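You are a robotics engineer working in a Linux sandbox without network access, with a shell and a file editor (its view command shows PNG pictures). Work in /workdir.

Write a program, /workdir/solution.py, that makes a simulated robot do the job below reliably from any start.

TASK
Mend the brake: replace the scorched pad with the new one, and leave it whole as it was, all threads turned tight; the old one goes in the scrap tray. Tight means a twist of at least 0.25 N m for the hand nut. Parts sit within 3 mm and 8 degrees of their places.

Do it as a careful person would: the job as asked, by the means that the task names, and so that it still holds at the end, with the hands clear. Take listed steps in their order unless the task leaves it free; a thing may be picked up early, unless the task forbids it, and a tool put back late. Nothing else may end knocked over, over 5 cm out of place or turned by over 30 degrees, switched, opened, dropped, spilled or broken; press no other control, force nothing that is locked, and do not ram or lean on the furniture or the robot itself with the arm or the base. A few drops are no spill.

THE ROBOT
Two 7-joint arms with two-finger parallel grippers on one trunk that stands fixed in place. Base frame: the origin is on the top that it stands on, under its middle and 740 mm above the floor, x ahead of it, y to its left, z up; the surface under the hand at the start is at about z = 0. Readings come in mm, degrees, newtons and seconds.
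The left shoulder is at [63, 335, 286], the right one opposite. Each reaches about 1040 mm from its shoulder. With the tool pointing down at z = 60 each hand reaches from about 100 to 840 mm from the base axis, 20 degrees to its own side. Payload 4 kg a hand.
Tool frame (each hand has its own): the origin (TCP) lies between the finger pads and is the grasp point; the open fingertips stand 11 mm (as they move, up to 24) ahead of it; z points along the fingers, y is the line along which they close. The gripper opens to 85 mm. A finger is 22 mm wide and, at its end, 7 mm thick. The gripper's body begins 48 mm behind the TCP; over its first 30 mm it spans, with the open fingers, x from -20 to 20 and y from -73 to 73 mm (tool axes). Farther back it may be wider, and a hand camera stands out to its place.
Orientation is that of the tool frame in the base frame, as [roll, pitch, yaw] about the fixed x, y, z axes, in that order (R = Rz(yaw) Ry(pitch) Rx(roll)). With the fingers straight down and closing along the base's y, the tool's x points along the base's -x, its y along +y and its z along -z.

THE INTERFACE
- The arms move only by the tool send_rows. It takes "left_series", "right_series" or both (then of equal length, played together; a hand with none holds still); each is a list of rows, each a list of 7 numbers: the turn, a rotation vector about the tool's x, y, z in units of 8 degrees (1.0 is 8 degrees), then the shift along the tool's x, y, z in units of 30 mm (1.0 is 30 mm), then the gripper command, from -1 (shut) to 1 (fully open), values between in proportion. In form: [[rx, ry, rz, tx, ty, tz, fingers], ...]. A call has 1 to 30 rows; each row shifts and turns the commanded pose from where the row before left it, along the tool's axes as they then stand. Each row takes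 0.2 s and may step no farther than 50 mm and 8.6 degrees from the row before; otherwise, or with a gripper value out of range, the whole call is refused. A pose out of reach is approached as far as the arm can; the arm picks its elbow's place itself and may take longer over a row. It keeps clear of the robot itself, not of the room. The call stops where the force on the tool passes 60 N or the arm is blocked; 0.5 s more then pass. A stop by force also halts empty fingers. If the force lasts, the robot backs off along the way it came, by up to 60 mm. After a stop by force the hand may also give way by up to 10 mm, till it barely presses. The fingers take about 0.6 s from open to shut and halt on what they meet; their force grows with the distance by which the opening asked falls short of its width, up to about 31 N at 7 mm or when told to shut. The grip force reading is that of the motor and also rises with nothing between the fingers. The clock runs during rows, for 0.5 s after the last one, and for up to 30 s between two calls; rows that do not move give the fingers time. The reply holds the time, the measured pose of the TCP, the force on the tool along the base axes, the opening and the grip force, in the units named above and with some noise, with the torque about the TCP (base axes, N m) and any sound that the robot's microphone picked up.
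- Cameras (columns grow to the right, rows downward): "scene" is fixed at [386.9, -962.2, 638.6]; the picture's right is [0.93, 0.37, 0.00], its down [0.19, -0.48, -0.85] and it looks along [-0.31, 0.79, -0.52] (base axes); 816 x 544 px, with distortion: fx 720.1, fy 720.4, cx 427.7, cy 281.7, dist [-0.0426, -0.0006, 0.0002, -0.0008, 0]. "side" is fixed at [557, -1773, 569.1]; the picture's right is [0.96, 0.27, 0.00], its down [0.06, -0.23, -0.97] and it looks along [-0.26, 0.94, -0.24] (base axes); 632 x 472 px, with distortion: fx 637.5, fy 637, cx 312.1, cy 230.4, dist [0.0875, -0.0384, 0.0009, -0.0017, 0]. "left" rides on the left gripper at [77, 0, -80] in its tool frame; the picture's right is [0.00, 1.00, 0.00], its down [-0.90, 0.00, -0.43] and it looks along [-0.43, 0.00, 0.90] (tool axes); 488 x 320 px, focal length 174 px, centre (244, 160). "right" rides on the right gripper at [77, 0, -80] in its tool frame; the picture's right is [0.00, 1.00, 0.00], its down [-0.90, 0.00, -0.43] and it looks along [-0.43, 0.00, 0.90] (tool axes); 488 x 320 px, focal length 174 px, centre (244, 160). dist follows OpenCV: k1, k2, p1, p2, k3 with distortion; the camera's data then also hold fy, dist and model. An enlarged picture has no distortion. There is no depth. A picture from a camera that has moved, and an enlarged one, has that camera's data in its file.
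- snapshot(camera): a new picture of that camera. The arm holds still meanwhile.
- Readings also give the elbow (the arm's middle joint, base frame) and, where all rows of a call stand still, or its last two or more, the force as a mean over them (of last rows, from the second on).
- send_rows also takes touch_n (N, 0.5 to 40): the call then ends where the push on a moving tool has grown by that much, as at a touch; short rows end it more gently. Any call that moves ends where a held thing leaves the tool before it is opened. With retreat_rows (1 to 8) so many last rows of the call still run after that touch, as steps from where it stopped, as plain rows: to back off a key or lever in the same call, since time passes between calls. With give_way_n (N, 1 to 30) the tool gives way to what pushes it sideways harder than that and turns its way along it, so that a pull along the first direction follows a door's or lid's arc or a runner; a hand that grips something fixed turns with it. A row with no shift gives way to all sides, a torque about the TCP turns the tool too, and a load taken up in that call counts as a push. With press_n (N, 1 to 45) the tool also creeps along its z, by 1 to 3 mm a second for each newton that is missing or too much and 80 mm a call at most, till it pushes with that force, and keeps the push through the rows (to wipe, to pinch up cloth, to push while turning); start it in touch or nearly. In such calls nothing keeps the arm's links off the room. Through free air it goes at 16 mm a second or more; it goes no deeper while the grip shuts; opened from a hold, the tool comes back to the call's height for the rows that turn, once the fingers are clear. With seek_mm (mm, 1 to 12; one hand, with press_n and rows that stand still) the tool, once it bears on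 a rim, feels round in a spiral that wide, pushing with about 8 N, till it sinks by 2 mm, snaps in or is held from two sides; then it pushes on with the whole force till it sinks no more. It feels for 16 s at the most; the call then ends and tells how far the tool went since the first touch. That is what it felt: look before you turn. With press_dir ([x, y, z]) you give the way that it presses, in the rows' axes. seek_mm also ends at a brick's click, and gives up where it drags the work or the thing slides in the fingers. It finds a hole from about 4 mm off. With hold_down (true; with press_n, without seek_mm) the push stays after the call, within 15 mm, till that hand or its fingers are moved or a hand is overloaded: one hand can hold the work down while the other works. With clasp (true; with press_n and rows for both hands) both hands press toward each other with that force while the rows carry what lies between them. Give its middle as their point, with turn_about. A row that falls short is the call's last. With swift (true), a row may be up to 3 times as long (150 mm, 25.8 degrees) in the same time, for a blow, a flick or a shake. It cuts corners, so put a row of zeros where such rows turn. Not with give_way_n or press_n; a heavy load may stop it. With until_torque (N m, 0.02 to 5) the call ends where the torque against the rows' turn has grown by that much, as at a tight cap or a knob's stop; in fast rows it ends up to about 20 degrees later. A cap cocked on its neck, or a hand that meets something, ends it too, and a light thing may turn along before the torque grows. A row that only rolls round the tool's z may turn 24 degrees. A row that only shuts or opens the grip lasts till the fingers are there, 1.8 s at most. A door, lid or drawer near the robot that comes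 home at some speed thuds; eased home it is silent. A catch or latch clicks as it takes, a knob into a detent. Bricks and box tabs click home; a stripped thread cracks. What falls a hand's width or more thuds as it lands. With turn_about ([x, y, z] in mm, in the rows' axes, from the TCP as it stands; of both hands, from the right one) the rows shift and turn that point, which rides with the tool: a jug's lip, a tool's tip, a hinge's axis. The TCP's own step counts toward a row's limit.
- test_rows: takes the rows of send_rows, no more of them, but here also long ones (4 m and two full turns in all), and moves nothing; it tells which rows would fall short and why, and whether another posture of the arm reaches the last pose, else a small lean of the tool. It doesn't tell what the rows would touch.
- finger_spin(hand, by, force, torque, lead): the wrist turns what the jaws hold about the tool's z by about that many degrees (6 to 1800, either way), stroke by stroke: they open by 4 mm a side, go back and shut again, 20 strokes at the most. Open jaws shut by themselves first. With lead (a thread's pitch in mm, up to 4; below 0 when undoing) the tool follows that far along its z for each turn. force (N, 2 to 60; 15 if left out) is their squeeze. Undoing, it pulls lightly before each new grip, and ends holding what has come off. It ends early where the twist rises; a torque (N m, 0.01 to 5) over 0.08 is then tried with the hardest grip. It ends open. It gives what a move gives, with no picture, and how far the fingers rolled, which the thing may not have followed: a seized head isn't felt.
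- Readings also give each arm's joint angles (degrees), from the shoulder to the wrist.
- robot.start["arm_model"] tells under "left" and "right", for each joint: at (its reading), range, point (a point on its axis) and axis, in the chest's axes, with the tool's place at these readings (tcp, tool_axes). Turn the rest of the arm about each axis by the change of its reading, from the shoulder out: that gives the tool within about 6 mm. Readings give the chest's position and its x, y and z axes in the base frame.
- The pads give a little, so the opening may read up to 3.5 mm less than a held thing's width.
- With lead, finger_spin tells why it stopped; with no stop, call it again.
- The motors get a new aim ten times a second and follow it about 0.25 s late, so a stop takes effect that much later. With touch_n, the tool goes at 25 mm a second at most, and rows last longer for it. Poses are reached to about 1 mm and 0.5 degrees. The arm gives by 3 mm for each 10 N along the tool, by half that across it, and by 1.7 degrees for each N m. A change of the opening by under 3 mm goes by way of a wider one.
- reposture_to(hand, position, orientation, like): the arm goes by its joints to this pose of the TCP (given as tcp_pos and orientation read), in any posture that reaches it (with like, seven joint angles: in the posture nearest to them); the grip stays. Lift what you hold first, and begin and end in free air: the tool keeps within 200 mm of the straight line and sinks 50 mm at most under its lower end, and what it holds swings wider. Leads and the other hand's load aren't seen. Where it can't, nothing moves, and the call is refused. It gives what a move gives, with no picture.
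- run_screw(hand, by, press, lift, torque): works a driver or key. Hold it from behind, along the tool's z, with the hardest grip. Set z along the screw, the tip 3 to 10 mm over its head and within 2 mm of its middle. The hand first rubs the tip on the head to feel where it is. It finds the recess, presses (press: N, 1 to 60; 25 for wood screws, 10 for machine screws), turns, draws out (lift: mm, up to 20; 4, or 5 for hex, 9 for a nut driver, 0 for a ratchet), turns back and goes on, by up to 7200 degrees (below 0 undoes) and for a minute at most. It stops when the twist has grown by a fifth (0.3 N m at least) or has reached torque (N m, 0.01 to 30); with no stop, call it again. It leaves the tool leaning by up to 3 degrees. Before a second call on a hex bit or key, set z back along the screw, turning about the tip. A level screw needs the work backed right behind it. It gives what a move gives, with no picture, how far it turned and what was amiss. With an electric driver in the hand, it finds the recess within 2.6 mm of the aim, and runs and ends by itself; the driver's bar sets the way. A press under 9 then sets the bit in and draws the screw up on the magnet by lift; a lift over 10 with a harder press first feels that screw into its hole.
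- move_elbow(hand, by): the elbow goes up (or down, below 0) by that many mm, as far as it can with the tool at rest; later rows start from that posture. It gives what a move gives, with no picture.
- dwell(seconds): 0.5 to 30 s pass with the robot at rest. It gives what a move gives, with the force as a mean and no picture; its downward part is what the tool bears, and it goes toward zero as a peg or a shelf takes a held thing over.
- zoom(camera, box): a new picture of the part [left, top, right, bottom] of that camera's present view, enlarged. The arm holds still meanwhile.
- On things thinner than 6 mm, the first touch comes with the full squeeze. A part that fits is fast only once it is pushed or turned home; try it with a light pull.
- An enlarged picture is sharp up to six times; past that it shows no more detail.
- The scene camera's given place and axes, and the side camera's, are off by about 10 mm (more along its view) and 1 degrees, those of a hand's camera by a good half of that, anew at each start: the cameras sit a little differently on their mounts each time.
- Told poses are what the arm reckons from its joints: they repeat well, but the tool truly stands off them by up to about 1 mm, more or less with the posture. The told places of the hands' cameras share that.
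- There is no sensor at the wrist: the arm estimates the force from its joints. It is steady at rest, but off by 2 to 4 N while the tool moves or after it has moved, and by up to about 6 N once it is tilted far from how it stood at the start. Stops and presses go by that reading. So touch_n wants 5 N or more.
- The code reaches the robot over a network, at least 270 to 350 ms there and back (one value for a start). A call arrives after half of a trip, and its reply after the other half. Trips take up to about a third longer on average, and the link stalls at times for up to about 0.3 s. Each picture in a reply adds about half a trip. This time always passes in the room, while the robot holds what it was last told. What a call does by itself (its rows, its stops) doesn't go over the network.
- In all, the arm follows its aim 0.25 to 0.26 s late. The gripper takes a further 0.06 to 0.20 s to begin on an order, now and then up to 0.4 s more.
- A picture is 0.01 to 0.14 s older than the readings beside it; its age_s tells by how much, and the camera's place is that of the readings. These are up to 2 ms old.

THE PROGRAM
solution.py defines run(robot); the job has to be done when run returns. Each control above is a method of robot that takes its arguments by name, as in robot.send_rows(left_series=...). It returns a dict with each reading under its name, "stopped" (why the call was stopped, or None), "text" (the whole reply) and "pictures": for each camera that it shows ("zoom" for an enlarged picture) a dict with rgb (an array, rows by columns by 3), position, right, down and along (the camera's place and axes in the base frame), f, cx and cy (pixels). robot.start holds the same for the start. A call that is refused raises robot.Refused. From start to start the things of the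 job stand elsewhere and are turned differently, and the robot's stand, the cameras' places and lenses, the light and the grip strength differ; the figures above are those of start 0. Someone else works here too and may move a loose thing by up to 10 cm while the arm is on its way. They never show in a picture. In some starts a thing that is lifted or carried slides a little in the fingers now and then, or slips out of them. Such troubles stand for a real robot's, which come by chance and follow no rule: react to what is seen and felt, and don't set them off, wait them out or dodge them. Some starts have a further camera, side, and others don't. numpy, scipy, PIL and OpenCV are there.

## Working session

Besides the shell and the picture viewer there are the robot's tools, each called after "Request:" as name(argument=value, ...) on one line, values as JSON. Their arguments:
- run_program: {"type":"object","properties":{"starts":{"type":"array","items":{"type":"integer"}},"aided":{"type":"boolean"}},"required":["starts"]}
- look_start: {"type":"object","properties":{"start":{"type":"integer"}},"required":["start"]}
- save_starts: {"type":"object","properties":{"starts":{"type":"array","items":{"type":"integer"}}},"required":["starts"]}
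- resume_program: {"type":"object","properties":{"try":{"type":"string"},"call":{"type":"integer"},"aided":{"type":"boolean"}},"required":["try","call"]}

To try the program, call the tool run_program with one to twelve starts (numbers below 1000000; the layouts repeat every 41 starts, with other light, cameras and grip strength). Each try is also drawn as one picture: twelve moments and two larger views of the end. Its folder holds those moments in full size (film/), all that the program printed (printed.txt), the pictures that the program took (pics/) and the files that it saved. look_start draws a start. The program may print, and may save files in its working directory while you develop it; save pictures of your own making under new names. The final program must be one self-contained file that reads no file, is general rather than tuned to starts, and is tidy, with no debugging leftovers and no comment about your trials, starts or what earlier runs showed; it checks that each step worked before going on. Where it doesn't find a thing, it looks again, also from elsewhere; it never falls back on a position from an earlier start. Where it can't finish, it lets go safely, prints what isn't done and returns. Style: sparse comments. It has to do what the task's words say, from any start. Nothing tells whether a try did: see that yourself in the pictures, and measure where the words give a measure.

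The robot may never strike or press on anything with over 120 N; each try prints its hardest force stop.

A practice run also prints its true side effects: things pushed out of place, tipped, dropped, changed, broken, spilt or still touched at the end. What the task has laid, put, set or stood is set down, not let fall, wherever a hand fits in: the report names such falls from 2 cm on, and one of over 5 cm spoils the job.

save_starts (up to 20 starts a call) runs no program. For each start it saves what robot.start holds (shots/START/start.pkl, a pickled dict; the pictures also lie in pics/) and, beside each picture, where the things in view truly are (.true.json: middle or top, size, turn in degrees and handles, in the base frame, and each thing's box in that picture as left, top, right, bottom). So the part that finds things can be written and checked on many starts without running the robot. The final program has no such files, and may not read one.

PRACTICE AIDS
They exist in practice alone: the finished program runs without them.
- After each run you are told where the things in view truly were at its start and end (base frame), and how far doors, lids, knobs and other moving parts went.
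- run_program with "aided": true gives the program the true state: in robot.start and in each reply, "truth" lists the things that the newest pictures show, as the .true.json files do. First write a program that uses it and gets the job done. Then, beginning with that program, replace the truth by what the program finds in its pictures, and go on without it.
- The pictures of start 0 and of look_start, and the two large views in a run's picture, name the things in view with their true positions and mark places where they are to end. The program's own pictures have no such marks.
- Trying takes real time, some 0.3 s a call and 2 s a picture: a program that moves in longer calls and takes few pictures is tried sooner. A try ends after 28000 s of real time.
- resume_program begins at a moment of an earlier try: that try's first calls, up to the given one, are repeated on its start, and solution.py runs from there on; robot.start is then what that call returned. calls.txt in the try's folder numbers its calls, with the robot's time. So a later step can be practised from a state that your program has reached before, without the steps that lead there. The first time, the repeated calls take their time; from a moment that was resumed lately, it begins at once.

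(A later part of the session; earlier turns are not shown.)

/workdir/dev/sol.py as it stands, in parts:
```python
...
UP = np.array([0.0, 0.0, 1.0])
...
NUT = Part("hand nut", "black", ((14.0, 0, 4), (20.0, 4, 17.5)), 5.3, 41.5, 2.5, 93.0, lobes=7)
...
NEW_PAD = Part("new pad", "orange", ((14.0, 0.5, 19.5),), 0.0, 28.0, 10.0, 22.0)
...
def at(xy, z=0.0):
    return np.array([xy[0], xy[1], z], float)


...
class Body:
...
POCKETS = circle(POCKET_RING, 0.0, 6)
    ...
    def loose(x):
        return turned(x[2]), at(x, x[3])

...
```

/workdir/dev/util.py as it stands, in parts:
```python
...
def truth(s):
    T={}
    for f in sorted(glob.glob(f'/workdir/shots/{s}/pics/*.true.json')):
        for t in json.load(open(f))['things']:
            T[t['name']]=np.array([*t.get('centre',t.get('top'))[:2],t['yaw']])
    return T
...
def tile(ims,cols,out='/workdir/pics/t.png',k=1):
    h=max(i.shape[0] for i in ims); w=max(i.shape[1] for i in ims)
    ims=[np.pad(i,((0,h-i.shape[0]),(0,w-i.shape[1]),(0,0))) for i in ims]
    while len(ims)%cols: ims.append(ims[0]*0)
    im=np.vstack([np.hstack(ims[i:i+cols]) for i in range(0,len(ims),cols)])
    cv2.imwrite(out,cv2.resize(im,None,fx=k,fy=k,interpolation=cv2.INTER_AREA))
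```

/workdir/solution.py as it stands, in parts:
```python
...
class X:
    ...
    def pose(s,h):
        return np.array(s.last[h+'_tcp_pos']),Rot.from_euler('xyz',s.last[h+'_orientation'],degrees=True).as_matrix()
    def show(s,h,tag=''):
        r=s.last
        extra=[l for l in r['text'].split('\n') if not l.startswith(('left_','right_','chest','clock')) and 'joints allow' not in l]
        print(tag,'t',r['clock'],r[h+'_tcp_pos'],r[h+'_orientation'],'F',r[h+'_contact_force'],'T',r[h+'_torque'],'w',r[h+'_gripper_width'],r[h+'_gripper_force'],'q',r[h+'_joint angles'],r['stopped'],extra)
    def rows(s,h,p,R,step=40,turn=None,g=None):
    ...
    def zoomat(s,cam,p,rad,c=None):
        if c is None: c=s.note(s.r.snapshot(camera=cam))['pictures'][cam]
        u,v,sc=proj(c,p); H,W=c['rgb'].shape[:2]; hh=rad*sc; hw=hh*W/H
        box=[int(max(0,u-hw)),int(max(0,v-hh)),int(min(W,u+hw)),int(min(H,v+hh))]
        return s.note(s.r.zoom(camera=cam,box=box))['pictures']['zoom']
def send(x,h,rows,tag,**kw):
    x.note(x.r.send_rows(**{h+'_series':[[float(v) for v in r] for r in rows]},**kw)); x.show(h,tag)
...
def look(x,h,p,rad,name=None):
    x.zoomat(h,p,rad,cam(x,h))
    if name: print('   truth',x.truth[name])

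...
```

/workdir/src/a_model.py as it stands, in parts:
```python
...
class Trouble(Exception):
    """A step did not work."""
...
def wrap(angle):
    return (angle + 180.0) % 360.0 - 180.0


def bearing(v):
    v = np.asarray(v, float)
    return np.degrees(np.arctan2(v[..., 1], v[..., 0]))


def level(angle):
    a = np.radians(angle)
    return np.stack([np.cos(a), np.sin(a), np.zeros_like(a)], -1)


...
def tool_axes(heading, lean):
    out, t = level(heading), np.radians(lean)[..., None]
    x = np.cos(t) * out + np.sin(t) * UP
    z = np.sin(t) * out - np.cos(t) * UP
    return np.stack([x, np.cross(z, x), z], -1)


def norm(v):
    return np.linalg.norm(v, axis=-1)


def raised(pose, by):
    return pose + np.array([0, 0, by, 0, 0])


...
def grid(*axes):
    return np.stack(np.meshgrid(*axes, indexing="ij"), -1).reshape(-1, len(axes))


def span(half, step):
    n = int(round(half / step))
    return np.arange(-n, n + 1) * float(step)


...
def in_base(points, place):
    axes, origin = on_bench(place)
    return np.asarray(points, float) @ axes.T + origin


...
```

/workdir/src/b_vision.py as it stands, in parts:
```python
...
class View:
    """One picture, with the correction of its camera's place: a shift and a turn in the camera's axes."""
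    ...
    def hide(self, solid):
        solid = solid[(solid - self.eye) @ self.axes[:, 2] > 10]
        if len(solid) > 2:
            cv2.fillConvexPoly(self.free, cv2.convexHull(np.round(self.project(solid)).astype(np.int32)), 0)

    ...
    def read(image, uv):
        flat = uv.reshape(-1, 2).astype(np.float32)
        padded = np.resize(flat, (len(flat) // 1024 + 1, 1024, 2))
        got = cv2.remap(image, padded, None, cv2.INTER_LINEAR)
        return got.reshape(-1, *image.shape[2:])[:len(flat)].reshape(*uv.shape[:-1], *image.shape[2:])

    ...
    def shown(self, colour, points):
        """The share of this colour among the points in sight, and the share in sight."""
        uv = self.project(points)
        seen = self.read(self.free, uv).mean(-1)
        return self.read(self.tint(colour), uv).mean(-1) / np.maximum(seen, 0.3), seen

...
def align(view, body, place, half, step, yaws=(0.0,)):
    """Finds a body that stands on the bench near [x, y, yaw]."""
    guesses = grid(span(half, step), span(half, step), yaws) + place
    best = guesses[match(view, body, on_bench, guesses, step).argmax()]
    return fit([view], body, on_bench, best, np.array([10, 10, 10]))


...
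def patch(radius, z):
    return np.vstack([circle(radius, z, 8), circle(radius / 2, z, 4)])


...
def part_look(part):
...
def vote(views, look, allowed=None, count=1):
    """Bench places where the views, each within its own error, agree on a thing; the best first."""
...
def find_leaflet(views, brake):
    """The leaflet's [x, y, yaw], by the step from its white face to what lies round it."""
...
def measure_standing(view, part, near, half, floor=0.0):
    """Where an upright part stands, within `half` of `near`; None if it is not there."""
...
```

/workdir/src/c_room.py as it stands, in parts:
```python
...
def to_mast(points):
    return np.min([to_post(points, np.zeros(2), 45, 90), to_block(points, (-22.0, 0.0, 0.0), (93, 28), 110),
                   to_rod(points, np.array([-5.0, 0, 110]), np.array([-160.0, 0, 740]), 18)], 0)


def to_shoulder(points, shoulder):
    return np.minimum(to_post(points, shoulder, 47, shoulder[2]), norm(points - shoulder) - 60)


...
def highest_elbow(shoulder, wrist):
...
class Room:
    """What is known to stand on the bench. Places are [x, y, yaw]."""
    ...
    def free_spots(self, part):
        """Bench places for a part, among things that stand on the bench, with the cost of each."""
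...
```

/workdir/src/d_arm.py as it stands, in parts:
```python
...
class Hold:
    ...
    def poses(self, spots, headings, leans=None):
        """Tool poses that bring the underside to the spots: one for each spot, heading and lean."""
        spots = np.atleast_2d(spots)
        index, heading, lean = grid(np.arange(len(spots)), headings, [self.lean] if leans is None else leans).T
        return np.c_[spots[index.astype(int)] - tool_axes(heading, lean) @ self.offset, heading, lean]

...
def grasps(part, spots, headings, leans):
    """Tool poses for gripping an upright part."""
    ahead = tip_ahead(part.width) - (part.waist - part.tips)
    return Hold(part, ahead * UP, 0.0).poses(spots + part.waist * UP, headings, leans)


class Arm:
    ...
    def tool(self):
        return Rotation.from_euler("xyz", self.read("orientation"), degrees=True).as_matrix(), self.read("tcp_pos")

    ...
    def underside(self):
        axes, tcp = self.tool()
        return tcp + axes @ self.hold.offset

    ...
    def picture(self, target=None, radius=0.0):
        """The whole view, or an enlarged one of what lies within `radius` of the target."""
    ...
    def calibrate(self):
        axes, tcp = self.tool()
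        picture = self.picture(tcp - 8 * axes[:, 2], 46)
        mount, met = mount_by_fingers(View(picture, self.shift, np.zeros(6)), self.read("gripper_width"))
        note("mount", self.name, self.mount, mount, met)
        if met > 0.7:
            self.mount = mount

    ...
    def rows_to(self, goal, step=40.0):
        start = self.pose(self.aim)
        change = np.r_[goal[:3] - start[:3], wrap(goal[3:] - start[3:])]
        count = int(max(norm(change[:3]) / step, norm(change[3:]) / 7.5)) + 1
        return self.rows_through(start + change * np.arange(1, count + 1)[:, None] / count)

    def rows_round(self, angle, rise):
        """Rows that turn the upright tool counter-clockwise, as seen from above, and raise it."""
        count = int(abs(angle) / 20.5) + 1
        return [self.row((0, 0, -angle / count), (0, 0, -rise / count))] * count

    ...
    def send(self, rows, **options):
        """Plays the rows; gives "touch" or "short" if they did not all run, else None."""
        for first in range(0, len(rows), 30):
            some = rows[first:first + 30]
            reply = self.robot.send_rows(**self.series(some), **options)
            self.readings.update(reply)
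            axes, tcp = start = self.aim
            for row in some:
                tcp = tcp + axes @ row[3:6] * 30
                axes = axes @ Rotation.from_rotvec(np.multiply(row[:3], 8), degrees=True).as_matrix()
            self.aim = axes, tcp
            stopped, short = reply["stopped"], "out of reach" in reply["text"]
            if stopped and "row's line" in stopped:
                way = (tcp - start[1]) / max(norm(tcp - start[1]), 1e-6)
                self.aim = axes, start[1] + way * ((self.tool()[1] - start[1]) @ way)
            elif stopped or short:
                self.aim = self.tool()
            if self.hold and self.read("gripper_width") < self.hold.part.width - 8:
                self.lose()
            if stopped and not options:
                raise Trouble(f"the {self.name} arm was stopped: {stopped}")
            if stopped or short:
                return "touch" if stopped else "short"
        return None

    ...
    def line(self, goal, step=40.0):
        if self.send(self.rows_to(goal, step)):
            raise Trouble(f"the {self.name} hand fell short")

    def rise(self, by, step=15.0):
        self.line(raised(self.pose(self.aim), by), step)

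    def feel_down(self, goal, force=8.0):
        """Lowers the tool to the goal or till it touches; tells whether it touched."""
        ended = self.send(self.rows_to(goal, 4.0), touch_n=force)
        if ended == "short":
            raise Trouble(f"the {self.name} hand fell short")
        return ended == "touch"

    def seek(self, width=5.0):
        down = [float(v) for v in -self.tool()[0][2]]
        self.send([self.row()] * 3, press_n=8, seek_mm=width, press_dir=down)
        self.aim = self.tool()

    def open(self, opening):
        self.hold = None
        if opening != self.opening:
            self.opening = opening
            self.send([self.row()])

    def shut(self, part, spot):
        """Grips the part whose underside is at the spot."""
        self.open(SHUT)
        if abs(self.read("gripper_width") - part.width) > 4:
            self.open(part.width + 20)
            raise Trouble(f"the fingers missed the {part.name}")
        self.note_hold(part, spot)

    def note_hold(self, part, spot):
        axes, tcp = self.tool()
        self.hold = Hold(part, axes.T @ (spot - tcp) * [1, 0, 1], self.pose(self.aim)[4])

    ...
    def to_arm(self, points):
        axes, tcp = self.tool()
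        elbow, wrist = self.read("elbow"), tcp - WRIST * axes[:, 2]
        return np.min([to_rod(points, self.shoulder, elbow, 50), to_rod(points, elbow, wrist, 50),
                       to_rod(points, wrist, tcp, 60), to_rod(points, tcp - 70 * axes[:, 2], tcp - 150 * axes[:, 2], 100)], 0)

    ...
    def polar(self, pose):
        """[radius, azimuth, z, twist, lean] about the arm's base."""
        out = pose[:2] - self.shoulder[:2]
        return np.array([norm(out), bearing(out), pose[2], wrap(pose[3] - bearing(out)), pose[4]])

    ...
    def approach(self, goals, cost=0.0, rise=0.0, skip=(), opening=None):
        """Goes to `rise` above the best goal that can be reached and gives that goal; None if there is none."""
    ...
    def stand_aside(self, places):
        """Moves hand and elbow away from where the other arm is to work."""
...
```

```bash
cd /workdir && cat > src/e_job.py <<'E'


# ---------------------------------------------------------------- the job

HOVER = 38.0
ABOVE_SHAFT = 119.0
THREAD_START = 102.0
TIGHT = 0.6
TRIES = 4
LEANS = np.array([0.0, -6, 6, -12, 12, -18, 18, -25, 25])


class Job:
    def __init__(self, robot):
        self.robot, self.room = robot, Room()
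        readings = dict(robot.start)
        left, right = self.arms = [Arm(robot, readings, self.room, name) for name in ("left", "right")]
        left.other, right.other = right, left
        self.main = None
        self.pocket = self.pocket_grasp = self.reserved = None
        self.spin = dict.fromkeys(STACK, 0.0)
        self.laid = {}

    def repeat(self, step, *args):
        for attempt in range(1, TRIES + 1):
            try:
                return step(*args)
            except Trouble as trouble:
                print(f"{trouble} (attempt {attempt} of {TRIES})")
                if attempt == TRIES:
                    raise

    @property
    def stud(self):
        return at(self.room.brake)

    # ---- looking

    def fixed_views(self):
        names = [name for name in ("scene", "side") if name in self.robot.start["pictures"]]
        return [View(self.robot.snapshot(camera=name)["pictures"][name]) for name in names]

    def overlook(self, arm, spot, used=()):
        """Brings the hand's camera high over a bench place, away from the places `used` before."""
        dx, dy, heading = grid(span(300, 60), span(300, 60), HEADINGS[::2]).T
        goals = np.c_[spot[0] + dx, spot[1] + dy, 0 * dx + 300, heading, 0 * dx]
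        eye = goals[:, :3] + tool_axes(heading, 0 * dx) @ HAND_CAMERA
        sight = at(spot, 25) + np.linspace(0.1, 0.9, 12)[:, None] * (eye - at(spot, 25))[:, None]
        blocked = np.min([to_mast(sight), arm.other.to_arm(sight), self.room.gap(sight) + 10]
                         + [to_shoulder(sight, shoulder) for shoulder in self.room.shoulders], (0, 2)) < 5
        cost = (0.3 * norm((goals[:, :3] - 70 * level(heading) - at(spot))[:, :2]) + 150 * blocked
                + 0.1 * norm(goals[:, :3] - arm.pose()[:3]))
        for place in used:
            cost += np.maximum(160 - norm(eye - place), 0)
        return arm.approach(goals, cost) is not None

    def survey(self):
        room, pictures = self.room, self.robot.start["pictures"]
        views = [View(pictures[name]) for name in ("scene", "side") if name in pictures]
        views += [arm.view(pictures[arm.name]) for arm in self.arms]
        for arm in self.arms:
            _, y, _, heading, _ = arm.pose()
            arm.send(arm.rows_to(np.array([250, np.clip(y, -500, 500), 380, heading, 0])))
            arm.calibrate()
        views += [arm.look() for arm in self.arms] + self.fixed_views()
        found = vote(views, brake_look)
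        if not found:
            raise Trouble("the brake is not in sight")
        near = found[0]
        self.main = max(self.arms, key=lambda arm: norm(arm.shoulder[:2] - near))
        self.main.other.stand_aside([near])
        close = self.look_round(near)
        views += close + self.fixed_views()
        brake, met = max((align(view, WHOLE_BRAKE, at(near), 45, 5, np.arange(0.0, 90, 7.5)) for view in close),
                         key=lambda result: result[1])
        note("brake", near, brake, met)
        if met < 0.4:
            raise Trouble("the brake is not where it seemed to be")
        room.leaflet = find_leaflet(views, brake)
        brake[2] += 90 * np.round(wrap(room.leaflet[2] - brake[2]) / 90)
        room.brake = brake
        for view in views:
            view.hide(in_base(LEAFLET_SOLID, room.leaflet))
        self.find_tray(views)
        room.surveyed = True
        self.find(NEW_PAD, views)

    def look_round(self, spot):
        arm, views = self.main, []
        out = bearing(spot - arm.shoulder[:2])
        side = np.sign(arm.polar(arm.pose())[3])
        for twist in side * np.array([115, 0, -115]):
            back, across, turn = grid(np.arange(0.0, 220, 40), span(80, 40), span(30, 10)).T
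            tcp = at(spot, 305) - back[:, None] * level(out) + across[:, None] * level(out + 90)
            if arm.approach(np.c_[tcp, out + twist + turn, 0 * turn], 0.3 * np.hypot(back, across) + abs(turn)) is not None:
                views.append(arm.look())
        if not views:
            raise Trouble("no hand gets over the brake")
        return views

    def find_tray(self, views):
        used = []
        for _ in range(TRIES):
            for near in vote(views, tray_look, count=2):
                results = [align(view, TRAY, at(near), 24, 4, np.arange(0.0, 180, 5)) for view in views
                           if not view.fixed and view.shown("red", at(near) + patch(30, 20))[0] > 0.5]
                tray, met = max(results, key=lambda result: result[1], default=(None, 0))
                note("tray", near, tray, met)
                if met > 0.5:
                    self.room.tray = tray
                    return
            self.overlook(self.main, (vote(views, tray_look) or [self.stud])[0], used)
            views = views + [self.bench_view(self.main)]
            used.append(views[-1].eye)
        raise Trouble("the scrap tray is not in sight")

    def bench_view(self, arm):
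        view = arm.look()
        view.hide(in_base(LEAFLET_SOLID, self.room.leaflet))
        return view

    def find(self, part, views=()):
        """Searches the bench for a part."""
        room, views, used = self.room, list(views), []
        last = room.loose.pop(part, self.stud)

        def likely(spots):
            apart = norm(spots - last)
            return (room.gap(spots + 20 * UP) > 0) * (np.exp(-apart / 300) if part is not NEW_PAD else 1)

        for attempt in range(TRIES):
            if attempt or not views:
                self.overlook(self.main, last, used)
                views = views[-3:] + [self.bench_view(self.main)] + self.fixed_views()
                used.append(views[-1].eye)
            for near in vote(views, part_look(part), likely, 2):
                self.overlook(self.main, near, used if attempt else ())
                seen = measure_standing(self.main.look(at(near, 10), 50 + part.radius), part, near, 40)
                if seen is not None:
                    room.loose[part] = at(seen)
                    return
        raise Trouble(f"the {part.name} is not to be found")

    def sight(self, arm, part, spot, half=12.0):
        """Measures a part from close above; None if it does not stand within `half` of the spot."""
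        view = arm.look(spot + part.height / 2 * UP, part.radius + half + 8)
        seen = measure_standing(view, part, spot, half, spot[2])
        return None if seen is None else at(seen, spot[2])

    # ---- picking up and setting down

    def pick(self, arm, part, leans):
        """Takes a part from the bench; False if the arm cannot get at it."""
        room = self.room
        for _ in range(TRIES):
            spot = room.loose[part]
            goals = grasps(part, spot, np.r_[HEADINGS, self.laid.get(part, 0.0)], leans)
            cost = 2 * abs(goals[:, 4]) + (0.2 * abs(wrap(goals[:, 3] - self.laid[part])) if part in self.laid else 0)
            goal = arm.approach(goals, cost, HOVER, [part], part.width + 18)
            if goal is None:
                return False
            seen = self.sight(arm, part, spot)
            if seen is None:
                seen = measure_standing(self.bench_view(arm), part, spot, 112)
                if seen is None:
                    self.find(part)
                else:
                    room.loose[part] = at(seen)
                continue
            room.loose[part] = seen
            if norm(seen - spot) > 8:
                continue
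            goal[:3] += seen - spot
            arm.line(raised(goal, HOVER - 12))
            if arm.feel_down(goal) and arm.pose()[2] > goal[2] + 3:
                arm.line(raised(goal, HOVER))
                continue
            try:
                arm.shut(part, seen)
            except Trouble:
                arm.line(raised(goal, HOVER))
                continue
            del room.loose[part]
            self.spin[part] = self.spin.get(part, 0.0) - goal[3]
            record(arm, "gripped")
            arm.rise(HOVER)
            return True
        raise Trouble(f"the {part.name} could not be gripped")

    def set_down(self, arm, spots, cost):
        part = arm.hold.part
        goals = arm.hold.poses(spots, HEADINGS)
        goal = arm.go(goals, np.repeat(cost, len(HEADINGS)), HOVER, [part], None)
        record(arm, "before set down")
        arm.feel_down(raised(goal, -8), 7)
        spot = arm.underside()
        if spot[2] > 12:
            arm.line(raised(goal, HOVER))
            raise Trouble(f"something is in the way of the {part.name}")
        arm.open(part.width + 18)
        self.room.loose[part], self.laid[part] = at(spot), goal[3]
        self.spin[part] = self.spin.get(part, 0.0) + goal[3]
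        arm.line(raised(goal, HOVER))
        seen = self.sight(arm, part, at(spot))
        if seen is not None:
            self.room.loose[part] = seen
        else:
            self.find(part)

    def parking(self, arm, part, lean=0.0):
        """Free spots where the arm can grip the part again, with their costs."""
        spots, cost = self.room.free_spots(part)
        order = np.argsort(cost)
        good = []
        for some in np.array_split(order, len(order) // 60 + 1):
            spare = arm.spare(grasps(part, spots[some], HEADINGS[::2], [lean]), HOVER, [part], part.width + 18)
            spare = spare.reshape(len(some), -1).max(1)
            good += [(i, cost[i] + 2 * max(20 - s, 0)) for i, s in zip(some, spare) if s > 5]
            if len(good) > 60:
                break
        if not good:
            raise Trouble(f"there is no room for the {part.name}")
        index, cost = zip(*sorted(good, key=lambda pair: pair[1])[:60])
        return spots[list(index)], np.array(cost)

    # ---- the nut

    def centre_on_nut(self):
        arm = self.main
        low, high = self.swing()
        goals = grasps(NUT, self.stud + NUT.seat * UP, np.linspace(low, high, 10), [0.0])
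        arm.go(goals, 0.5 * (goals[:, 3] - low), 45, (), NUT.width + 16)
        seen = self.sight(arm, NUT, self.stud + NUT.seat * UP, 8)
        brake, met = align(arm.look(self.stud + 40 * UP, 105), WHOLE_BRAKE, self.room.brake, 4, 2)
        note("centre", self.room.brake, seen, brake, met)
        if seen is None:
            raise Trouble("the hand nut is not in sight")
        self.room.brake[:2] = seen[:2]

    def swing(self):
        """The headings between which the hand can turn the nut."""
        arm = self.main
        headings = bearing(self.stud - arm.shoulder) + np.arange(-150.0, 151, 5)
        spare = arm.spare(grasps(NUT, self.stud + NUT.seat * UP, headings, [0.0]), 45, ["brake", "shaft"], NUT.width + 16)
        for count in range(37, 8, -2):
            worst = np.lib.stride_tricks.sliding_window_view(spare, count).min(1)
            merit = np.minimum(worst, 25) - 0.1 * abs(np.arange(len(worst)) - len(worst) / 2)
            if worst.max() > (8 if count > 19 else 2):
                first = np.where(worst > 2, merit, -99).argmax()
                return headings[first], headings[first + count - 1]
        raise Trouble("there is no room to turn the nut")

    def nut_pose(self, height, heading):
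        return grasps(NUT, self.stud + height * UP, [heading], [0.0])[0]

    def return_stroke(self, height, heading):
        """Opens the fingers and turns them back to the heading, round the nut at this height."""
        arm = self.main
        middle = bearing(self.stud - arm.shoulder)
        now = arm.pose(arm.aim)[3]
        arm.hold, arm.opening = None, NUT.width + 14
        rows = [arm.row()] + arm.rows_to(self.nut_pose(height, now))
        arm.send(rows + arm.rows_round(wrap(heading - middle) - wrap(now - middle), 0.0))

    def stroke(self, heading, push=0.0, pull=0.0, **options):
        """Grips the nut and turns it to the heading; gives how far it turned, and how the call ended."""
        arm = self.main
        middle = bearing(self.stud - arm.shoulder)
        before = wrap(arm.pose(arm.aim)[3] - middle)
        angle = wrap(heading - middle) - before
        arm.opening = SHUT
        rows = [arm.row()] + [arm.row(shift=(0, 0, push))] * bool(push) + arm.rows_round(angle, PITCH * angle / 360)
        if pull:
            rows += [arm.row(shift=(0, 0, -push - pull))] + [arm.row()] * 3
        ended = arm.send(rows, **options)
        if abs(arm.read("gripper_width") - NUT.width) > 4:
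            raise Trouble("the fingers missed the hand nut")
        return wrap(arm.pose()[3] - middle) - before, ended

    def follows_pull(self, height, pull):
        return self.main.pose()[2] - self.nut_pose(height, 0)[2] > 0.55 * pull

    def unscrew(self):
        arm, height, pull = self.main, NUT.seat, 6.0
        self.centre_on_nut()
        low, high = self.swing()
        goal = self.nut_pose(height, arm.pose(arm.aim)[3])
        arm.line(raised(goal, 28))
        arm.feel_down(goal)
        while height < THREAD_START + 4:
            self.return_stroke(height, low)
            angle, ended = self.stroke(high, pull=pull)
            if angle < 20:
                raise Trouble("the hand cannot turn the nut")
            height += PITCH * angle / 360
            if ended:
                high = low + angle - 8
            elif self.follows_pull(height, pull):
                arm.note_hold(NUT, at(arm.pose(), height + arm.pose()[2] - self.nut_pose(height, 0)[2]))
                return
        raise Trouble("the nut does not come off")

    def screw_on(self):
        arm, pull = self.main, 6.0
        low, high = self.swing()
        goals = arm.hold.poses(self.stud + THREAD_START * UP, np.linspace(low + 40, high, 8))
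        goal = arm.go(goals, high - goals[:, 3], ABOVE_SHAFT - THREAD_START, ["brake", "shaft"])
        record(arm, "before nut")
        arm.feel_down(raised(goal, -6), 7)
        note("nut touch", arm.underside())
        if arm.underside()[2] > THREAD_START + 1.2:
            arm.seek(4)
            note("nut seek", arm.underside())
        start = arm.pose()[2]
        angle, _ = self.stroke(low, push=4.0, pull=pull)
        note("nut first", angle, arm.pose()[2] - start)
        if arm.pose()[2] - start > 0.4 * pull:
            arm.rise(ABOVE_SHAFT - arm.underside()[2])
            raise Trouble("the nut has not caught the thread")
        self.room.stack.append(NUT)
        height = THREAD_START + PITCH * angle / 360
        while height > NUT.seat - 3:
            self.return_stroke(height, high)
            angle, ended = self.stroke(low, until_torque=0.4)
            height += PITCH * angle / 360
            if ended == "touch" and height < NUT.seat + 2:
                break
            if ended == "short":
                low = high + angle + 8
        note("nut down", height)
        self.return_stroke(NUT.seat, (low + high) / 2)

    def tighten(self):
        arm = self.main
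        for _ in range(TRIES):
            reply = self.robot.finger_spin(hand=arm.name, by=540, force=40, torque=TIGHT, lead=PITCH)
            arm.readings.update(reply)
            arm.aim, arm.opening = arm.tool(), float(arm.read("gripper_width"))
            if "rose to the torque" in (reply["stopped"] or ""):
                arm.rise(45)
                return
        raise Trouble("the nut does not get tight")

    # ---- taking apart

    def take_off(self, part):
        arm, room = self.main, self.room
        if part in room.stack:
            seat = self.stud + part.seat * UP
            if part is NUT:
                self.unscrew()
            else:
                goals = grasps(part, seat, HEADINGS, [0.0])
                goal = arm.go(goals, 0.0, ABOVE_SHAFT - part.seat - part.tips, ["brake", "shaft"], part.width + 16)
                arm.line(raised(goal, part.height + 4))
                arm.feel_down(goal)
                arm.shut(part, seat)
                self.spin[part] = -goal[3]
            room.stack.remove(part)
            room.loose.pop(part, None)
            record(arm, "gripped")
            arm.rise(ABOVE_SHAFT - arm.underside()[2])
        if arm.hold:
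            self.set_down(arm, *self.parking(arm, part))
        else:
            self.find(part)

    def look_in_brake(self):
        """A view of the open brake, and the places of its six pads."""
        arm = self.main
        goals = np.c_[np.tile(self.stud + 165 * UP, (len(HEADINGS), 1)), HEADINGS, 0 * HEADINGS]
        goals[:, :3] -= 25 * level(HEADINGS)
        arm.go(goals)
        view = arm.look(self.stud + 35 * UP, 85)
        place, met = align(view, OPEN_BRAKE, self.stud, 2, 2, np.arange(0.0, 60, 3))
        note("open brake", place, met)
        if met < 0.4:
            raise Trouble("the pads are not in sight")
        return view, in_base(POCKETS, [*self.stud[:2], place[2]]) + NEW_PAD.seat * UP

    def pocket_headings(self):
        out = bearing(self.pocket - self.stud)
        return np.r_[out + span(6, 6), out + 180 + span(6, 6)]

    def take_old_pad(self):
        arm = self.main
        view, pockets = self.look_in_brake()
        sound, seen = view.shown("orange", pockets[:, None] + patch(9, NEW_PAD.height))
        dark = view.shown("black", pockets[:, None] + patch(9, NEW_PAD.height))[0]
        note("pads", sound, dark, seen)
        if (dark - sound).max() < 0.3:
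            raise Trouble("no scorched pad is in sight")
        self.pocket = pockets[(dark - sound).argmax()]
        goals = grasps(OLD_PAD, self.pocket, self.pocket_headings(), LEANS[abs(LEANS) < 15])
        askew = abs(wrap(2 * (goals[:, 3] - bearing(self.pocket - self.stud)))) / 2
        goal = arm.go(goals, 1.5 * abs(goals[:, 4]) + 2 * askew, 32, ["brake"], OLD_PAD.width + 10)
        seen = self.sight(arm, OLD_PAD, self.pocket, 5)
        note("old pad", self.pocket, seen)
        if seen is not None and norm(seen - self.pocket) < 3:
            goal[:3] += seen - self.pocket
            self.pocket = seen
        arm.line(raised(goal, 20))
        if arm.feel_down(goal) and arm.pose()[2] > goal[2] + 4:
            arm.line(raised(goal, 32))
            raise Trouble("the fingers do not get round the scorched pad")
        arm.shut(OLD_PAD, self.pocket)
        self.pocket_grasp = goal
        record(arm, "gripped")
        arm.rise(32)

    def scrap(self):
        arm, room = self.main, self.room
        if self.pocket_grasp is None:
            self.take_old_pad()
        elif not arm.hold:
            self.find(OLD_PAD)
            if not self.pick(arm, OLD_PAD, LEANS):
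                raise Trouble("the scorched pad is out of reach")
        for _ in range(TRIES):
            tray = room.tray
            spots = in_base(np.c_[grid(span(24, 12), span(12, 12)), np.zeros(15)], tray) + TRAY_FLOOR * UP
            tilts = np.array([0.0, -8, 8, -16, 16, 22, 28, 34, 40])
            goals = arm.hold.poses(spots, HEADINGS, arm.hold.lean + tilts)
            tilt = abs(goals[:, 4] - arm.hold.lean)
            goals[:, 2] += OLD_PAD.radius * np.sin(np.radians(tilt))
            cost = 1.5 * tilt + 0.6 * np.repeat(norm(spots - at(tray, TRAY_FLOOR)), len(HEADINGS) * len(tilts))
            goal = arm.go(goals, cost, 75, ["tray"])
            self.find_tray([self.bench_view(arm)])
            if norm(room.tray[:2] - tray[:2]) < 12 and abs(wrap(2 * (room.tray[2] - tray[2]))) < 30:
                break
        goal[:2] += room.tray[:2] - tray[:2]
        record(arm, "before tray")
        arm.line(raised(goal, 40))
        arm.feel_down(raised(goal, -8), 7)
        spot = arm.underside()
        if arm.pose()[2] > goal[2] + 12:
            arm.line(raised(goal, 75))
            raise Trouble("the scorched pad has not reached the tray's floor")
        arm.open(OLD_PAD.width + 12)
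        arm.line(raised(goal, 60), 15)
        seen = self.sight(arm, OLD_PAD, at(spot, TRAY_FLOOR), 24)
        note("in tray", spot, seen)

    # ---- putting together

    def fetch_new_pad(self, lean):
        """Brings the new pad to where the main arm can grip it with this lean."""
        main, helper = self.main, self.main.other
        spots, cost = self.parking(main, NEW_PAD, lean)
        if self.pick(main, NEW_PAD, LEANS):
            self.set_down(main, spots, cost)
            return
        main.stand_aside([self.room.loose[NEW_PAD], spots[0]])
        if not self.pick(helper, NEW_PAD, LEANS):
            raise Trouble("the new pad is out of reach")
        self.set_down(helper, spots, cost)
        helper.stand_aside([self.stud, self.room.loose[NEW_PAD]])

    def fit_new_pad(self):
        arm, lean = self.main, self.pocket_grasp[4]
        if not arm.hold:
            if NEW_PAD not in self.room.loose:
                self.find(NEW_PAD)
            if not self.pick(arm, NEW_PAD, [lean]):
                self.fetch_new_pad(lean)
                if not self.pick(arm, NEW_PAD, [lean]):
                    raise Trouble("the new pad is out of reach")
        goals = arm.hold.poses(self.pocket, self.pocket_headings())
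        goal = arm.go(goals, abs(wrap(goals[:, 3] - self.pocket_grasp[3])), 32, ["brake"])
        record(arm, "before pocket")
        arm.line(raised(goal, 18))
        arm.feel_down(raised(goal, -5), 7)
        note("pad touch", arm.underside())
        if arm.underside()[2] > NEW_PAD.seat + 2:
            arm.seek()
            note("pad seek", arm.underside())
        if arm.underside()[2] > NEW_PAD.seat + 5:
            arm.rise(25)
            raise Trouble("the new pad has not gone into its pocket")
        arm.open(NEW_PAD.width + 10)
        arm.rise(32)
        seen = self.sight(arm, NEW_PAD, self.pocket, 5)
        note("pad seated", self.pocket, seen)

    def put_on(self, part):
        arm = self.main
        if not arm.hold and not self.pick(arm, part, [0.0]):
            raise Trouble(f"the {part.name} is out of reach")
        if part is NUT:
            self.screw_on()
            return
        seat = self.stud + part.seat * UP
        goals = arm.hold.poses(seat, np.r_[HEADINGS, -self.spin[part]])
        cost = 0.5 * abs(wrap(goals[:, 3] + self.spin[part]))
        goal = arm.go(goals, cost, ABOVE_SHAFT - part.seat, ["brake", "shaft"])
        record(arm, "before shaft")
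        arm.feel_down(raised(goal, -6), 10)
        note("ring touch", arm.underside())
        if arm.underside()[2] > part.seat + 5:
            arm.seek(7)
            arm.feel_down(np.r_[arm.pose(arm.aim)[:2], raised(goal, -6)[2:]], 10)
            note("ring seek", arm.underside())
        if arm.underside()[2] > part.seat + 7:
            arm.rise(ABOVE_SHAFT - arm.underside()[2])
            raise Trouble(f"the {part.name} does not go down the shaft")
        arm.open(part.width + 16)
        self.room.stack.append(part)
        arm.line(raised(goal, ABOVE_SHAFT - part.seat))
        seen = self.sight(arm, part, seat, 5)
        note("seated", seat, seen)

    def check_brake(self):
        seen = self.sight(self.main, NUT, self.stud + NUT.seat * UP, 5)
        note("final", self.stud, seen)

    def steps(self):
        yield "find the things", self.survey
        self.room.loose[PLATE] = self.parking(self.main, PLATE)[0][0]
        for part in STACK[::-1]:
            yield f"take off the {part.name}", self.take_off, part
        yield "put the scorched pad in the tray", self.scrap
        yield "fit the new pad", self.fit_new_pad
        for part in STACK:
            yield f"put back the {part.name}", self.put_on, part
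        yield "tighten the nut", self.tighten
        yield "check the brake", self.check_brake
        self.main.rise(40)


def run(robot):
    job = Job(robot)
    for name, step, *args in job.steps():
        note("STEP", name)
        try:
            job.repeat(step, *args)
        except (Trouble, robot.Refused) as trouble:
            print(f"Not done: {name}, and what follows it ({trouble}).")
            return
    print("The brake is mended.")
E
cat > src/z_dev.py <<'E'


# ======== development only
import time as _time, traceback as _tb, pickle as _pickle
np.set_printoptions(precision=1, suppress=True, linewidth=220)
_S = {"clock": 0, "n": 0, "truth": {}, "rec": []}


def _fmt(a):
    return "%.2f" % a if isinstance(a, (float, np.floating)) else str(a)


def note(*a):
    print("[%d %.0f]" % (_S["n"], _S["clock"]), *map(_fmt, a), flush=True)


def record(arm, tag):
    part = arm.hold.part
    pic = arm.picture(arm.underside() + part.height / 2 * UP, part.radius + 14 if part is not PLATE else 40)
    t = _S["truth"].get(part.name)
    note("rec", tag, part.name, "w", arm.read("gripper_width"), "under", arm.underside(), "truth", t and (t["centre"], t["foot_top_z"], t["tilt"]))
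    _S["rec"].append(dict(tag=tag, part=part.name, pic={**pic, "rgb": np.asarray(pic["rgb"], np.uint8)}, shift=arm.shift, mount=arm.mount,
                          w=float(arm.read("gripper_width")), offset=arm.hold.offset, lean=arm.hold.lean, truth=t, n=_S["n"]))


class _Spy:
    def __init__(self, robot):
        self._r, self.start, self.Refused = robot, robot.start, robot.Refused

    def __getattr__(self, name):
        def call(**kw):
            r = getattr(self._r, name)(**kw)
            _S["n"] += 1
            _S["clock"] = r.get("clock", _S["clock"])
            for t in r.get("truth", []):
                if "centre" in t:
                    _S["truth"][t["name"]] = t
            if name == "test_rows":
                if "fall short" in r["text"]:
                    note("   test:", r["text"][:170])
            elif name not in ("zoom", "snapshot"):
                h = kw.get("hand") or ("left" if "left_series" in kw else "right")
                extra = [l[:150] for l in r["text"].split("\n") if not l.startswith(("left_", "right_", "chest", "clock")) and "joints allow" not in l]
                opts = {k: v for k, v in kw.items() if not k.endswith("series") and k not in ("hand", "press_dir")}
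                note("  ", name[:4], h[0], len(kw.get(h + "_series", [])), opts or "", r[h + "_tcp_pos"], np.array(r[h + "_orientation"]), "F", r[h + "_contact_force"],
                     "Tz", r[h + "_torque"][2], "w", r[h + "_gripper_width"], "q3", r[h + "_joint angles"][2], extra or "")
            return r
        return call


_run = run


def run(robot):
    try:
        _run(_Spy(robot))
    except Exception:
        print(_tb.format_exc())
    if _S["rec"]:
        _pickle.dump(_S["rec"], open("rec.pkl", "wb"))
E
cat > build.sh <<'E'
#!/bin/bash
cd /workdir && cat src/[a-z]_*.py > solution.py && python -m py_compile solution.py && wc -l solution.py
E
chmod +x build.sh; ./build.sh; python -m pyflakes solution.py 2>/dev/null | head
```

```text
1571 solution.py
```

```bash
cd /workdir && wc -l src/*; cat > dev/dry.py <<'E'
"""Planner dry run: perfect kinematic robot, vision replaced by truth."""
from util import *
import sol, traceback, io, contextlib
LEAF={3:None}
class Fake:
    class Refused(Exception): pass
    def __init__(s,n):
        s.start=start(n); s.r={k:v for k,v in s.start.items() if k not in('pictures',)}; s.t=0; s.width=None; s.log=[]
        s.P={h:(Rotation.from_euler('xyz',s.r[h+'_orientation'],degrees=True).as_matrix(),np.array(s.r[h+'_tcp_pos'])) for h in('left','right')}
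    def upd(s,h):
        R,p=s.P[h]; s.r[h+'_tcp_pos']=p; s.r[h+'_orientation']=Rotation.from_matrix(R).as_euler('xyz',degrees=True)
        sh=np.array([60,330 if h=='left' else -330,286.]); w=p-WRIST*R[:,2]; s.r[h+'_elbow']=highest_elbow(sh,w)
        q=list(s.r[h+'_joint angles']); q[6]=wrap(bearing(R[:,1])+90-bearing(w-sh))*(-1 if h=='left' else 1); s.r[h+'_joint angles']=q
    def send_rows(s,**kw):
        h='left' if 'left_series' in kw else 'right'; R,p=s.P[h]; rows=kw[h+'_series']; assert len(rows)<=30
        st=None; p0=p
        for r in rows:
            r=np.array(r); assert norm(r[3:6])*30<=50 and (norm(r[:3])*8<=8.6 or (r[0]==r[1]==0 and abs(r[2])*8<=24)),r
            p=p+R@r[3:6]*30; R=R@Rotation.from_rotvec(r[:3]*8,degrees=True).as_matrix(); s.t+=.2
        arm=[a for a in s.job.arms if a.name==h][0]
        if 'touch_n' in kw and arm.hold: p=p+6*UP; st="row's line"
        s.P[h]=R,p; s.upd(h); s.t+=.9; w=(rows[-1][6]+1)*42.5
        s.r[h+'_gripper_width']=w if w>1 else s.width
        return {**s.r,'stopped':st,'text':''}
    def test_rows(s,**kw):
        assert len(list(kw.values())[0])<=30; return {'text':''}
    def move_elbow(s,hand,by): s.upd(hand); return s.r
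    def finger_spin(s,**kw): return {**s.r,'stopped':'rose to the torque'}
def dry(n,verbose=False):
    T=truth(n); f=Fake(n); sol.note=lambda *a:None; sol.record=lambda *a:None
    class J(Job):
        def survey(s):
            room=s.room
            for arm in s.arms:
                _,y,_,hd,_=arm.pose(); arm.send(arm.rows_to(np.array([250,np.clip(y,-500,500),380,hd,0])))
            near=T['hand nut'][:2]; s.main=max(s.arms,key=lambda a:norm(a.shoulder[:2]-near)); s.main.other.stand_aside([near]); v=s.look_round(near)
            f.log.append('views %d park %s'%(len(v),s.main.other.polar(s.main.other.pose())[:2]))
            room.brake=T['hand nut'].copy(); room.tray=T['scrap tray']
            room.leaflet=T.get('leaflet',np.array([near[0]-260,near[1],90.])); room.surveyed=True; room.loose[NEW_PAD]=at(T['new pad'])
            assert s.overlook(s.main,room.loose[NEW_PAD])
        def sight(s,arm,part,spot,half=0): return spot
        def find_tray(s,v): pass
        def bench_view(s,a): pass
        def centre_on_nut(s):
            low,high=s.swing(); f.log.append('swing %d'%(high-low))
            goals=grasps(NUT,s.stud+NUT.seat*UP,np.linspace(low,high,10),[0.0]); s.main.go(goals,0.5*(goals[:,3]-low),45,(),NUT.width+16)
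        def follows_pull(s,h,p): return h>102
        def stroke(s,hd,push=0,pull=0,**o):
            f.width=NUT.width; a,e=Job.stroke(s,hd,push,0 if push else pull); return a,('touch' if o and s.main.pose()[2]<119 else e)
        def look_in_brake(s):
            goals=np.c_[np.tile(s.stud+165*UP,(24,1)),HEADINGS,0*HEADINGS]; goals[:,:3]-=25*level(HEADINGS); s.main.go(goals)
            class V:
                def shown(_,c,p): d=np.eye(6)[POCKET]; return (d if c=='black' else 1-d),1
            return V(),in_base(POCKETS,s.room.brake)+22*UP
        def set_down(s,arm,spots,cost):
            p=arm.hold.part; Job.set_down(s,arm,spots,cost); f.log.append('%s:%s %s'%(arm.name[0],p.name.split()[-1],s.room.loose[p][:2].round().astype(int)))
        def repeat(s,step,*a): return step(*a)
    Arm.look=lambda *a:None; Arm.calibrate=lambda *a:None
    def shut(a,part,spot): f.width=part.width; a.open(SHUT); a.note_hold(part,spot)
    Arm.shut=shut; Arm.seek=lambda a,w=0:None
    t0=time.time(); job=J(f); f.job=job; res='ok'
    try:
        for name,step,*args in job.steps():
            step(*args)
            if step==job.scrap: f.log.append('lean %d tray %d'%(job.pocket_grasp[4],job.main.pose()[4]))
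    except Exception as e: res='FAIL %s: %s'%(name,e if isinstance(e,Trouble) else traceback.format_exc())
    print(n,res,'%.0fs cpu %.0f'%(f.t,time.time()-t0),'; '.join(f.log),flush=True); return job
POCKET=5
if __name__=='__main__':
    for n in eval(sys.argv[1]): dry(n)
E
cd dev && timeout 500 python dry.py "range(0,41,2)" > d0.txt 2>&1 & cd /workdir/dev; timeout 500 python dry.py "range(1,41,2)" > d1.txt 2>&1; wait; cat d0.txt d1.txt | cut -c1-260
```

```text
  166 src/a_model.py
  362 src/b_vision.py
  119 src/c_room.py
  325 src/d_arm.py
  539 src/e_job.py
   60 src/z_dev.py
 1571 total
0 FAIL find the things: there is no room for the pressure plate 21s cpu 1 views 3 park [ 480. -100.]
2 ok 351s cpu 3 views 3 park [480.  30.]; swing 180; r:nut [294  50]; r:collar [294 134]; r:spring [  6 110]; r:plate [174 230]; lean 0 tray -15
4 ok 383s cpu 4 views 3 park [ 480. -150.]; swing 180; l:nut [ 392 -283]; l:collar [128  77]; l:spring [ 164 -139]; l:plate [  56 -175]; lean 0 tray 33; l:pad [ 320 -223]
6 ok 391s cpu 4 views 3 park [ 480. -150.]; swing 180; l:nut [116  77]; l:collar [ 164 -151]; l:spring [ 344 -319]; l:plate [  44 -175]; lean 0 tray 33; l:pad [104 -91]
8 ok 367s cpu 3 views 3 park [480.  30.]; swing 180; r:nut [294  50]; r:collar [294 134]; r:spring [  6 110]; r:plate [174 230]; lean 0 tray -7; r:pad [294 -22]
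10 ok 358s cpu 3 views 3 park [480. -80.]; swing 180; l:nut [ 186 -294]; l:collar [ 246 -318]; l:spring [   6 -102]; l:plate [174  30]; lean 0 tray 15
12 ok 347s cpu 2 views 3 park [480.  80.]; swing 180; r:nut [294 150]; r:collar [  6 126]; r:spring [162   6]; r:plate [198 318]; lean 0 tray -7
14 ok 385s cpu 4 views 3 park [ 480. -150.]; swing 180; l:nut [152 -55]; l:collar [176  17]; l:spring [200  89]; l:plate [  80 -151]; lean 0 tray 21; l:pad [ 356 -319]
16 ok 347s cpu 2 views 3 park [480.  80.]; swing 180; r:nut [294 150]; r:collar [186   6]; r:spring [  6 126]; r:plate [306 306]; lean 0 tray -7
18 FAIL fit the new pad: the left arm finds no way there 203s cpu 7 views 3 park [ 480. -150.]; swing 180; l:nut [ 212 -103]; l:collar [ 392 -271]; l:spring [152 -55]; l:plate [  80 -151]; lean 0 tray 15
20 FAIL find the things: there is no room for the pressure plate 22s cpu 1 views 3 park [480. -80.]
22 ok 397s cpu 6 views 3 park [ 480. -150.]; swing 180; l:nut [ 308 -175]; l:collar [ 248 -115]; l:spring [176 -91]; l:plate [  80 -151]; lean 0 tray 15; r:pad [ 356 -235]
24 ok 389s cpu 3 views 3 park [ 480. -110.]; swing 130; l:nut [   9 -140]; l:collar [ 297 -260]; l:spring [ 189 -356]; l:plate [141  76]; lean -6 tray -21
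26 ok 394s cpu 6 views 3 park [480. -80.]; swing 180; l:nut [ 182 -138]; l:collar [ -46 -282]; l:spring [-58 102]; l:plate [122  90]; lean 0 tray 0; l:pad [ -58 -342]
28 ok 352s cpu 3 views 3 park [480. 150.]; swing 180; r:nut [224 103]; r:collar [296 175]; r:spring [380 295]; r:plate [176  -5]; lean 0 tray 0
30 ok 374s cpu 3 views 3 park [ 480. -130.]; swing 160; l:nut [141 -79]; l:collar [ 345 -307]; l:spring [ 249 -355]; l:plate [  33 -139]; lean 0 tray 21
32 ok 406s cpu 2 views 3 park [ 480. -110.]; swing 130; l:nut [ 237 -104]; l:collar [   9 -140]; l:spring [ 201 -356]; l:plate [153  -8]; lean -6 tray -5; l:pad [ 285 -164]
34 ok 378s cpu 3 views 3 park [ 480. -150.]; swing 180; l:nut [ 188 -103]; l:collar [140 -43]; l:spring [140  53]; l:plate [  80 -151]; lean 0 tray 27; l:pad [ 356 -319]
36 FAIL fit the new pad: the left arm finds no way there 199s cpu 6 views 3 park [ 480. -150.]; swing 180; l:nut [ 188 -103]; l:collar [ 332 -211]; l:spring [ 272 -151]; l:plate [  80 -151]; lean 0 tray 7
38 ok 373s cpu 3 views 3 park [ 480. -150.]; swing 180; l:nut [ 308 -175]; l:collar [ 368 -235]; l:spring [ 188 -115]; l:plate [  80 -151]; lean 0 tray 33; l:pad [ 260 -115]
40 ok 395s cpu 2 views 3 park [ 480. -110.]; swing 130; l:nut [   9 -140]; l:collar [ 69 -92]; l:spring [ 177 -368]; l:plate [ 273 -332]; lean -6 tray 34
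1 FAIL fit the new pad: the left arm finds no way there 207s cpu 7 views 3 park [ 480. -150.]; swing 180; l:nut [ 368 -247]; l:collar [140  77]; l:spring [ 308 -199]; l:plate [  80 -151]; lean 0 tray 7
3 FAIL find the things: there is no room for the pressure plate 22s cpu 1 views 3 park [480. -80.]
5 ok 393s cpu 4 views 3 park [ 480. -150.]; swing 180; l:nut [ 140 -175]; l:collar [ 344 -319]; l:spring [116  77]; l:plate [  32 -139]; lean 0 tray 33; l:pad [  92 -223]
7 ok 382s cpu 3 views 3 park [480. 150.]; swing 180; r:nut [368 235]; r:collar [ 32 199]; r:spring [308 187]; r:plate [176 -41]; lean 0 tray 0; r:pad [428 271]
9 ok 374s cpu 4 views 3 park [ 480. -150.]; swing 180; l:nut [ 332 -199]; l:collar [ 392 -283]; l:spring [ 188 -115]; l:plate [  80 -151]; lean 0 tray 33; l:pad [ 272 -151]
11 ok 387s cpu 3 views 3 park [ 480. -130.]; swing 160; l:nut [141 -80]; l:collar [153   4]; l:spring [213 -92]; l:plate [  33 -140]; lean 0 tray -7; l:pad [ 261 -152]
13 FAIL fit the new pad: the left arm finds no way there 200s cpu 7 views 3 park [ 480. -150.]; swing 180; l:nut [ 188 -103]; l:collar [ 392 -283]; l:spring [ 332 -211]; l:plate [  80 -151]; lean 0 tray 33
15 ok 405s cpu 3 views 3 park [ 480. -110.]; swing 130; l:nut [   9 -140]; l:collar [ 321 -212]; l:spring [ 237 -116]; l:plate [ 249 -332]; lean -6 tray -21; l:pad [189 -68]
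17 FAIL find the things: there is no room for the pressure plate 23s cpu 1 views 3 park [ 480. -100.]
19 ok 348s cpu 3 views 3 park [480. -40.]; swing 180; l:nut [294 -14]; l:collar [   6 -110]; l:spring [282 -98]; l:plate [246 130]; lean -6 tray -5
21 FAIL take off the thrust collar: there is no room for the thrust collar 137s cpu 1 views 3 park [480. -70.]; swing 180; l:nut [ 203 -345]
23 ok 371s cpu 3 views 3 park [ 480. -150.]; swing 180; l:nut [ 212 -103]; l:collar [152 -55]; l:spring [ 380 -295]; l:plate [  80 -151]; lean 0 tray 33; l:pad [ 272 -151]
25 ok 355s cpu 4 views 3 park [ 480. -150.]; swing 180; l:nut [ 392 -283]; l:collar [ 188 -103]; l:spring [ 284 -163]; l:plate [  80 -151]; lean 0 tray 39
27 ok 375s cpu 3 views 3 park [ 480. -100.]; swing 140; l:nut [190 -57]; l:collar [154  15]; l:spring [ -14 -105]; l:plate [ 274 -261]; lean 0 tray -15
29 ok 389s cpu 4 views 3 park [ 480. -150.]; swing 180; l:nut [ 392 -283]; l:collar [ 332 -223]; l:spring [140  77]; l:plate [  68 -163]; lean 0 tray 33; l:pad [ 164 -151]
31 ok 398s cpu 5 views 3 park [ 480. -150.]; swing 180; l:nut [ 248 -115]; l:collar [ 308 -187]; l:spring [176 -91]; l:plate [  80 -151]; lean 0 tray 15; r:pad [ 356 -235]
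33 FAIL fit the new pad: the left arm finds no way there 200s cpu 6 views 3 park [ 480. -150.]; swing 180; l:nut [ 212 -103]; l:collar [ 284 -163]; l:spring [152 -55]; l:plate [  80 -151]; lean 0 tray 15
35 ok 373s cpu 3 views 3 park [480. 150.]; swing 180; r:nut [212 115]; r:collar [116 -77]; r:spring [344 319]; r:plate [188   7]; lean 0 tray 0; r:pad [ 32 211]
37 ok 378s cpu 3 views 3 park [ 480. -150.]; swing 180; l:nut [ 212 -103]; l:collar [152 -55]; l:spring [ 296 -187]; l:plate [  80 -151]; lean 0 tray 15; l:pad [ 260 -139]
39 FAIL find the things: there is no room for the pressure plate 22s cpu 1 views 3 park [480. -80.]
```

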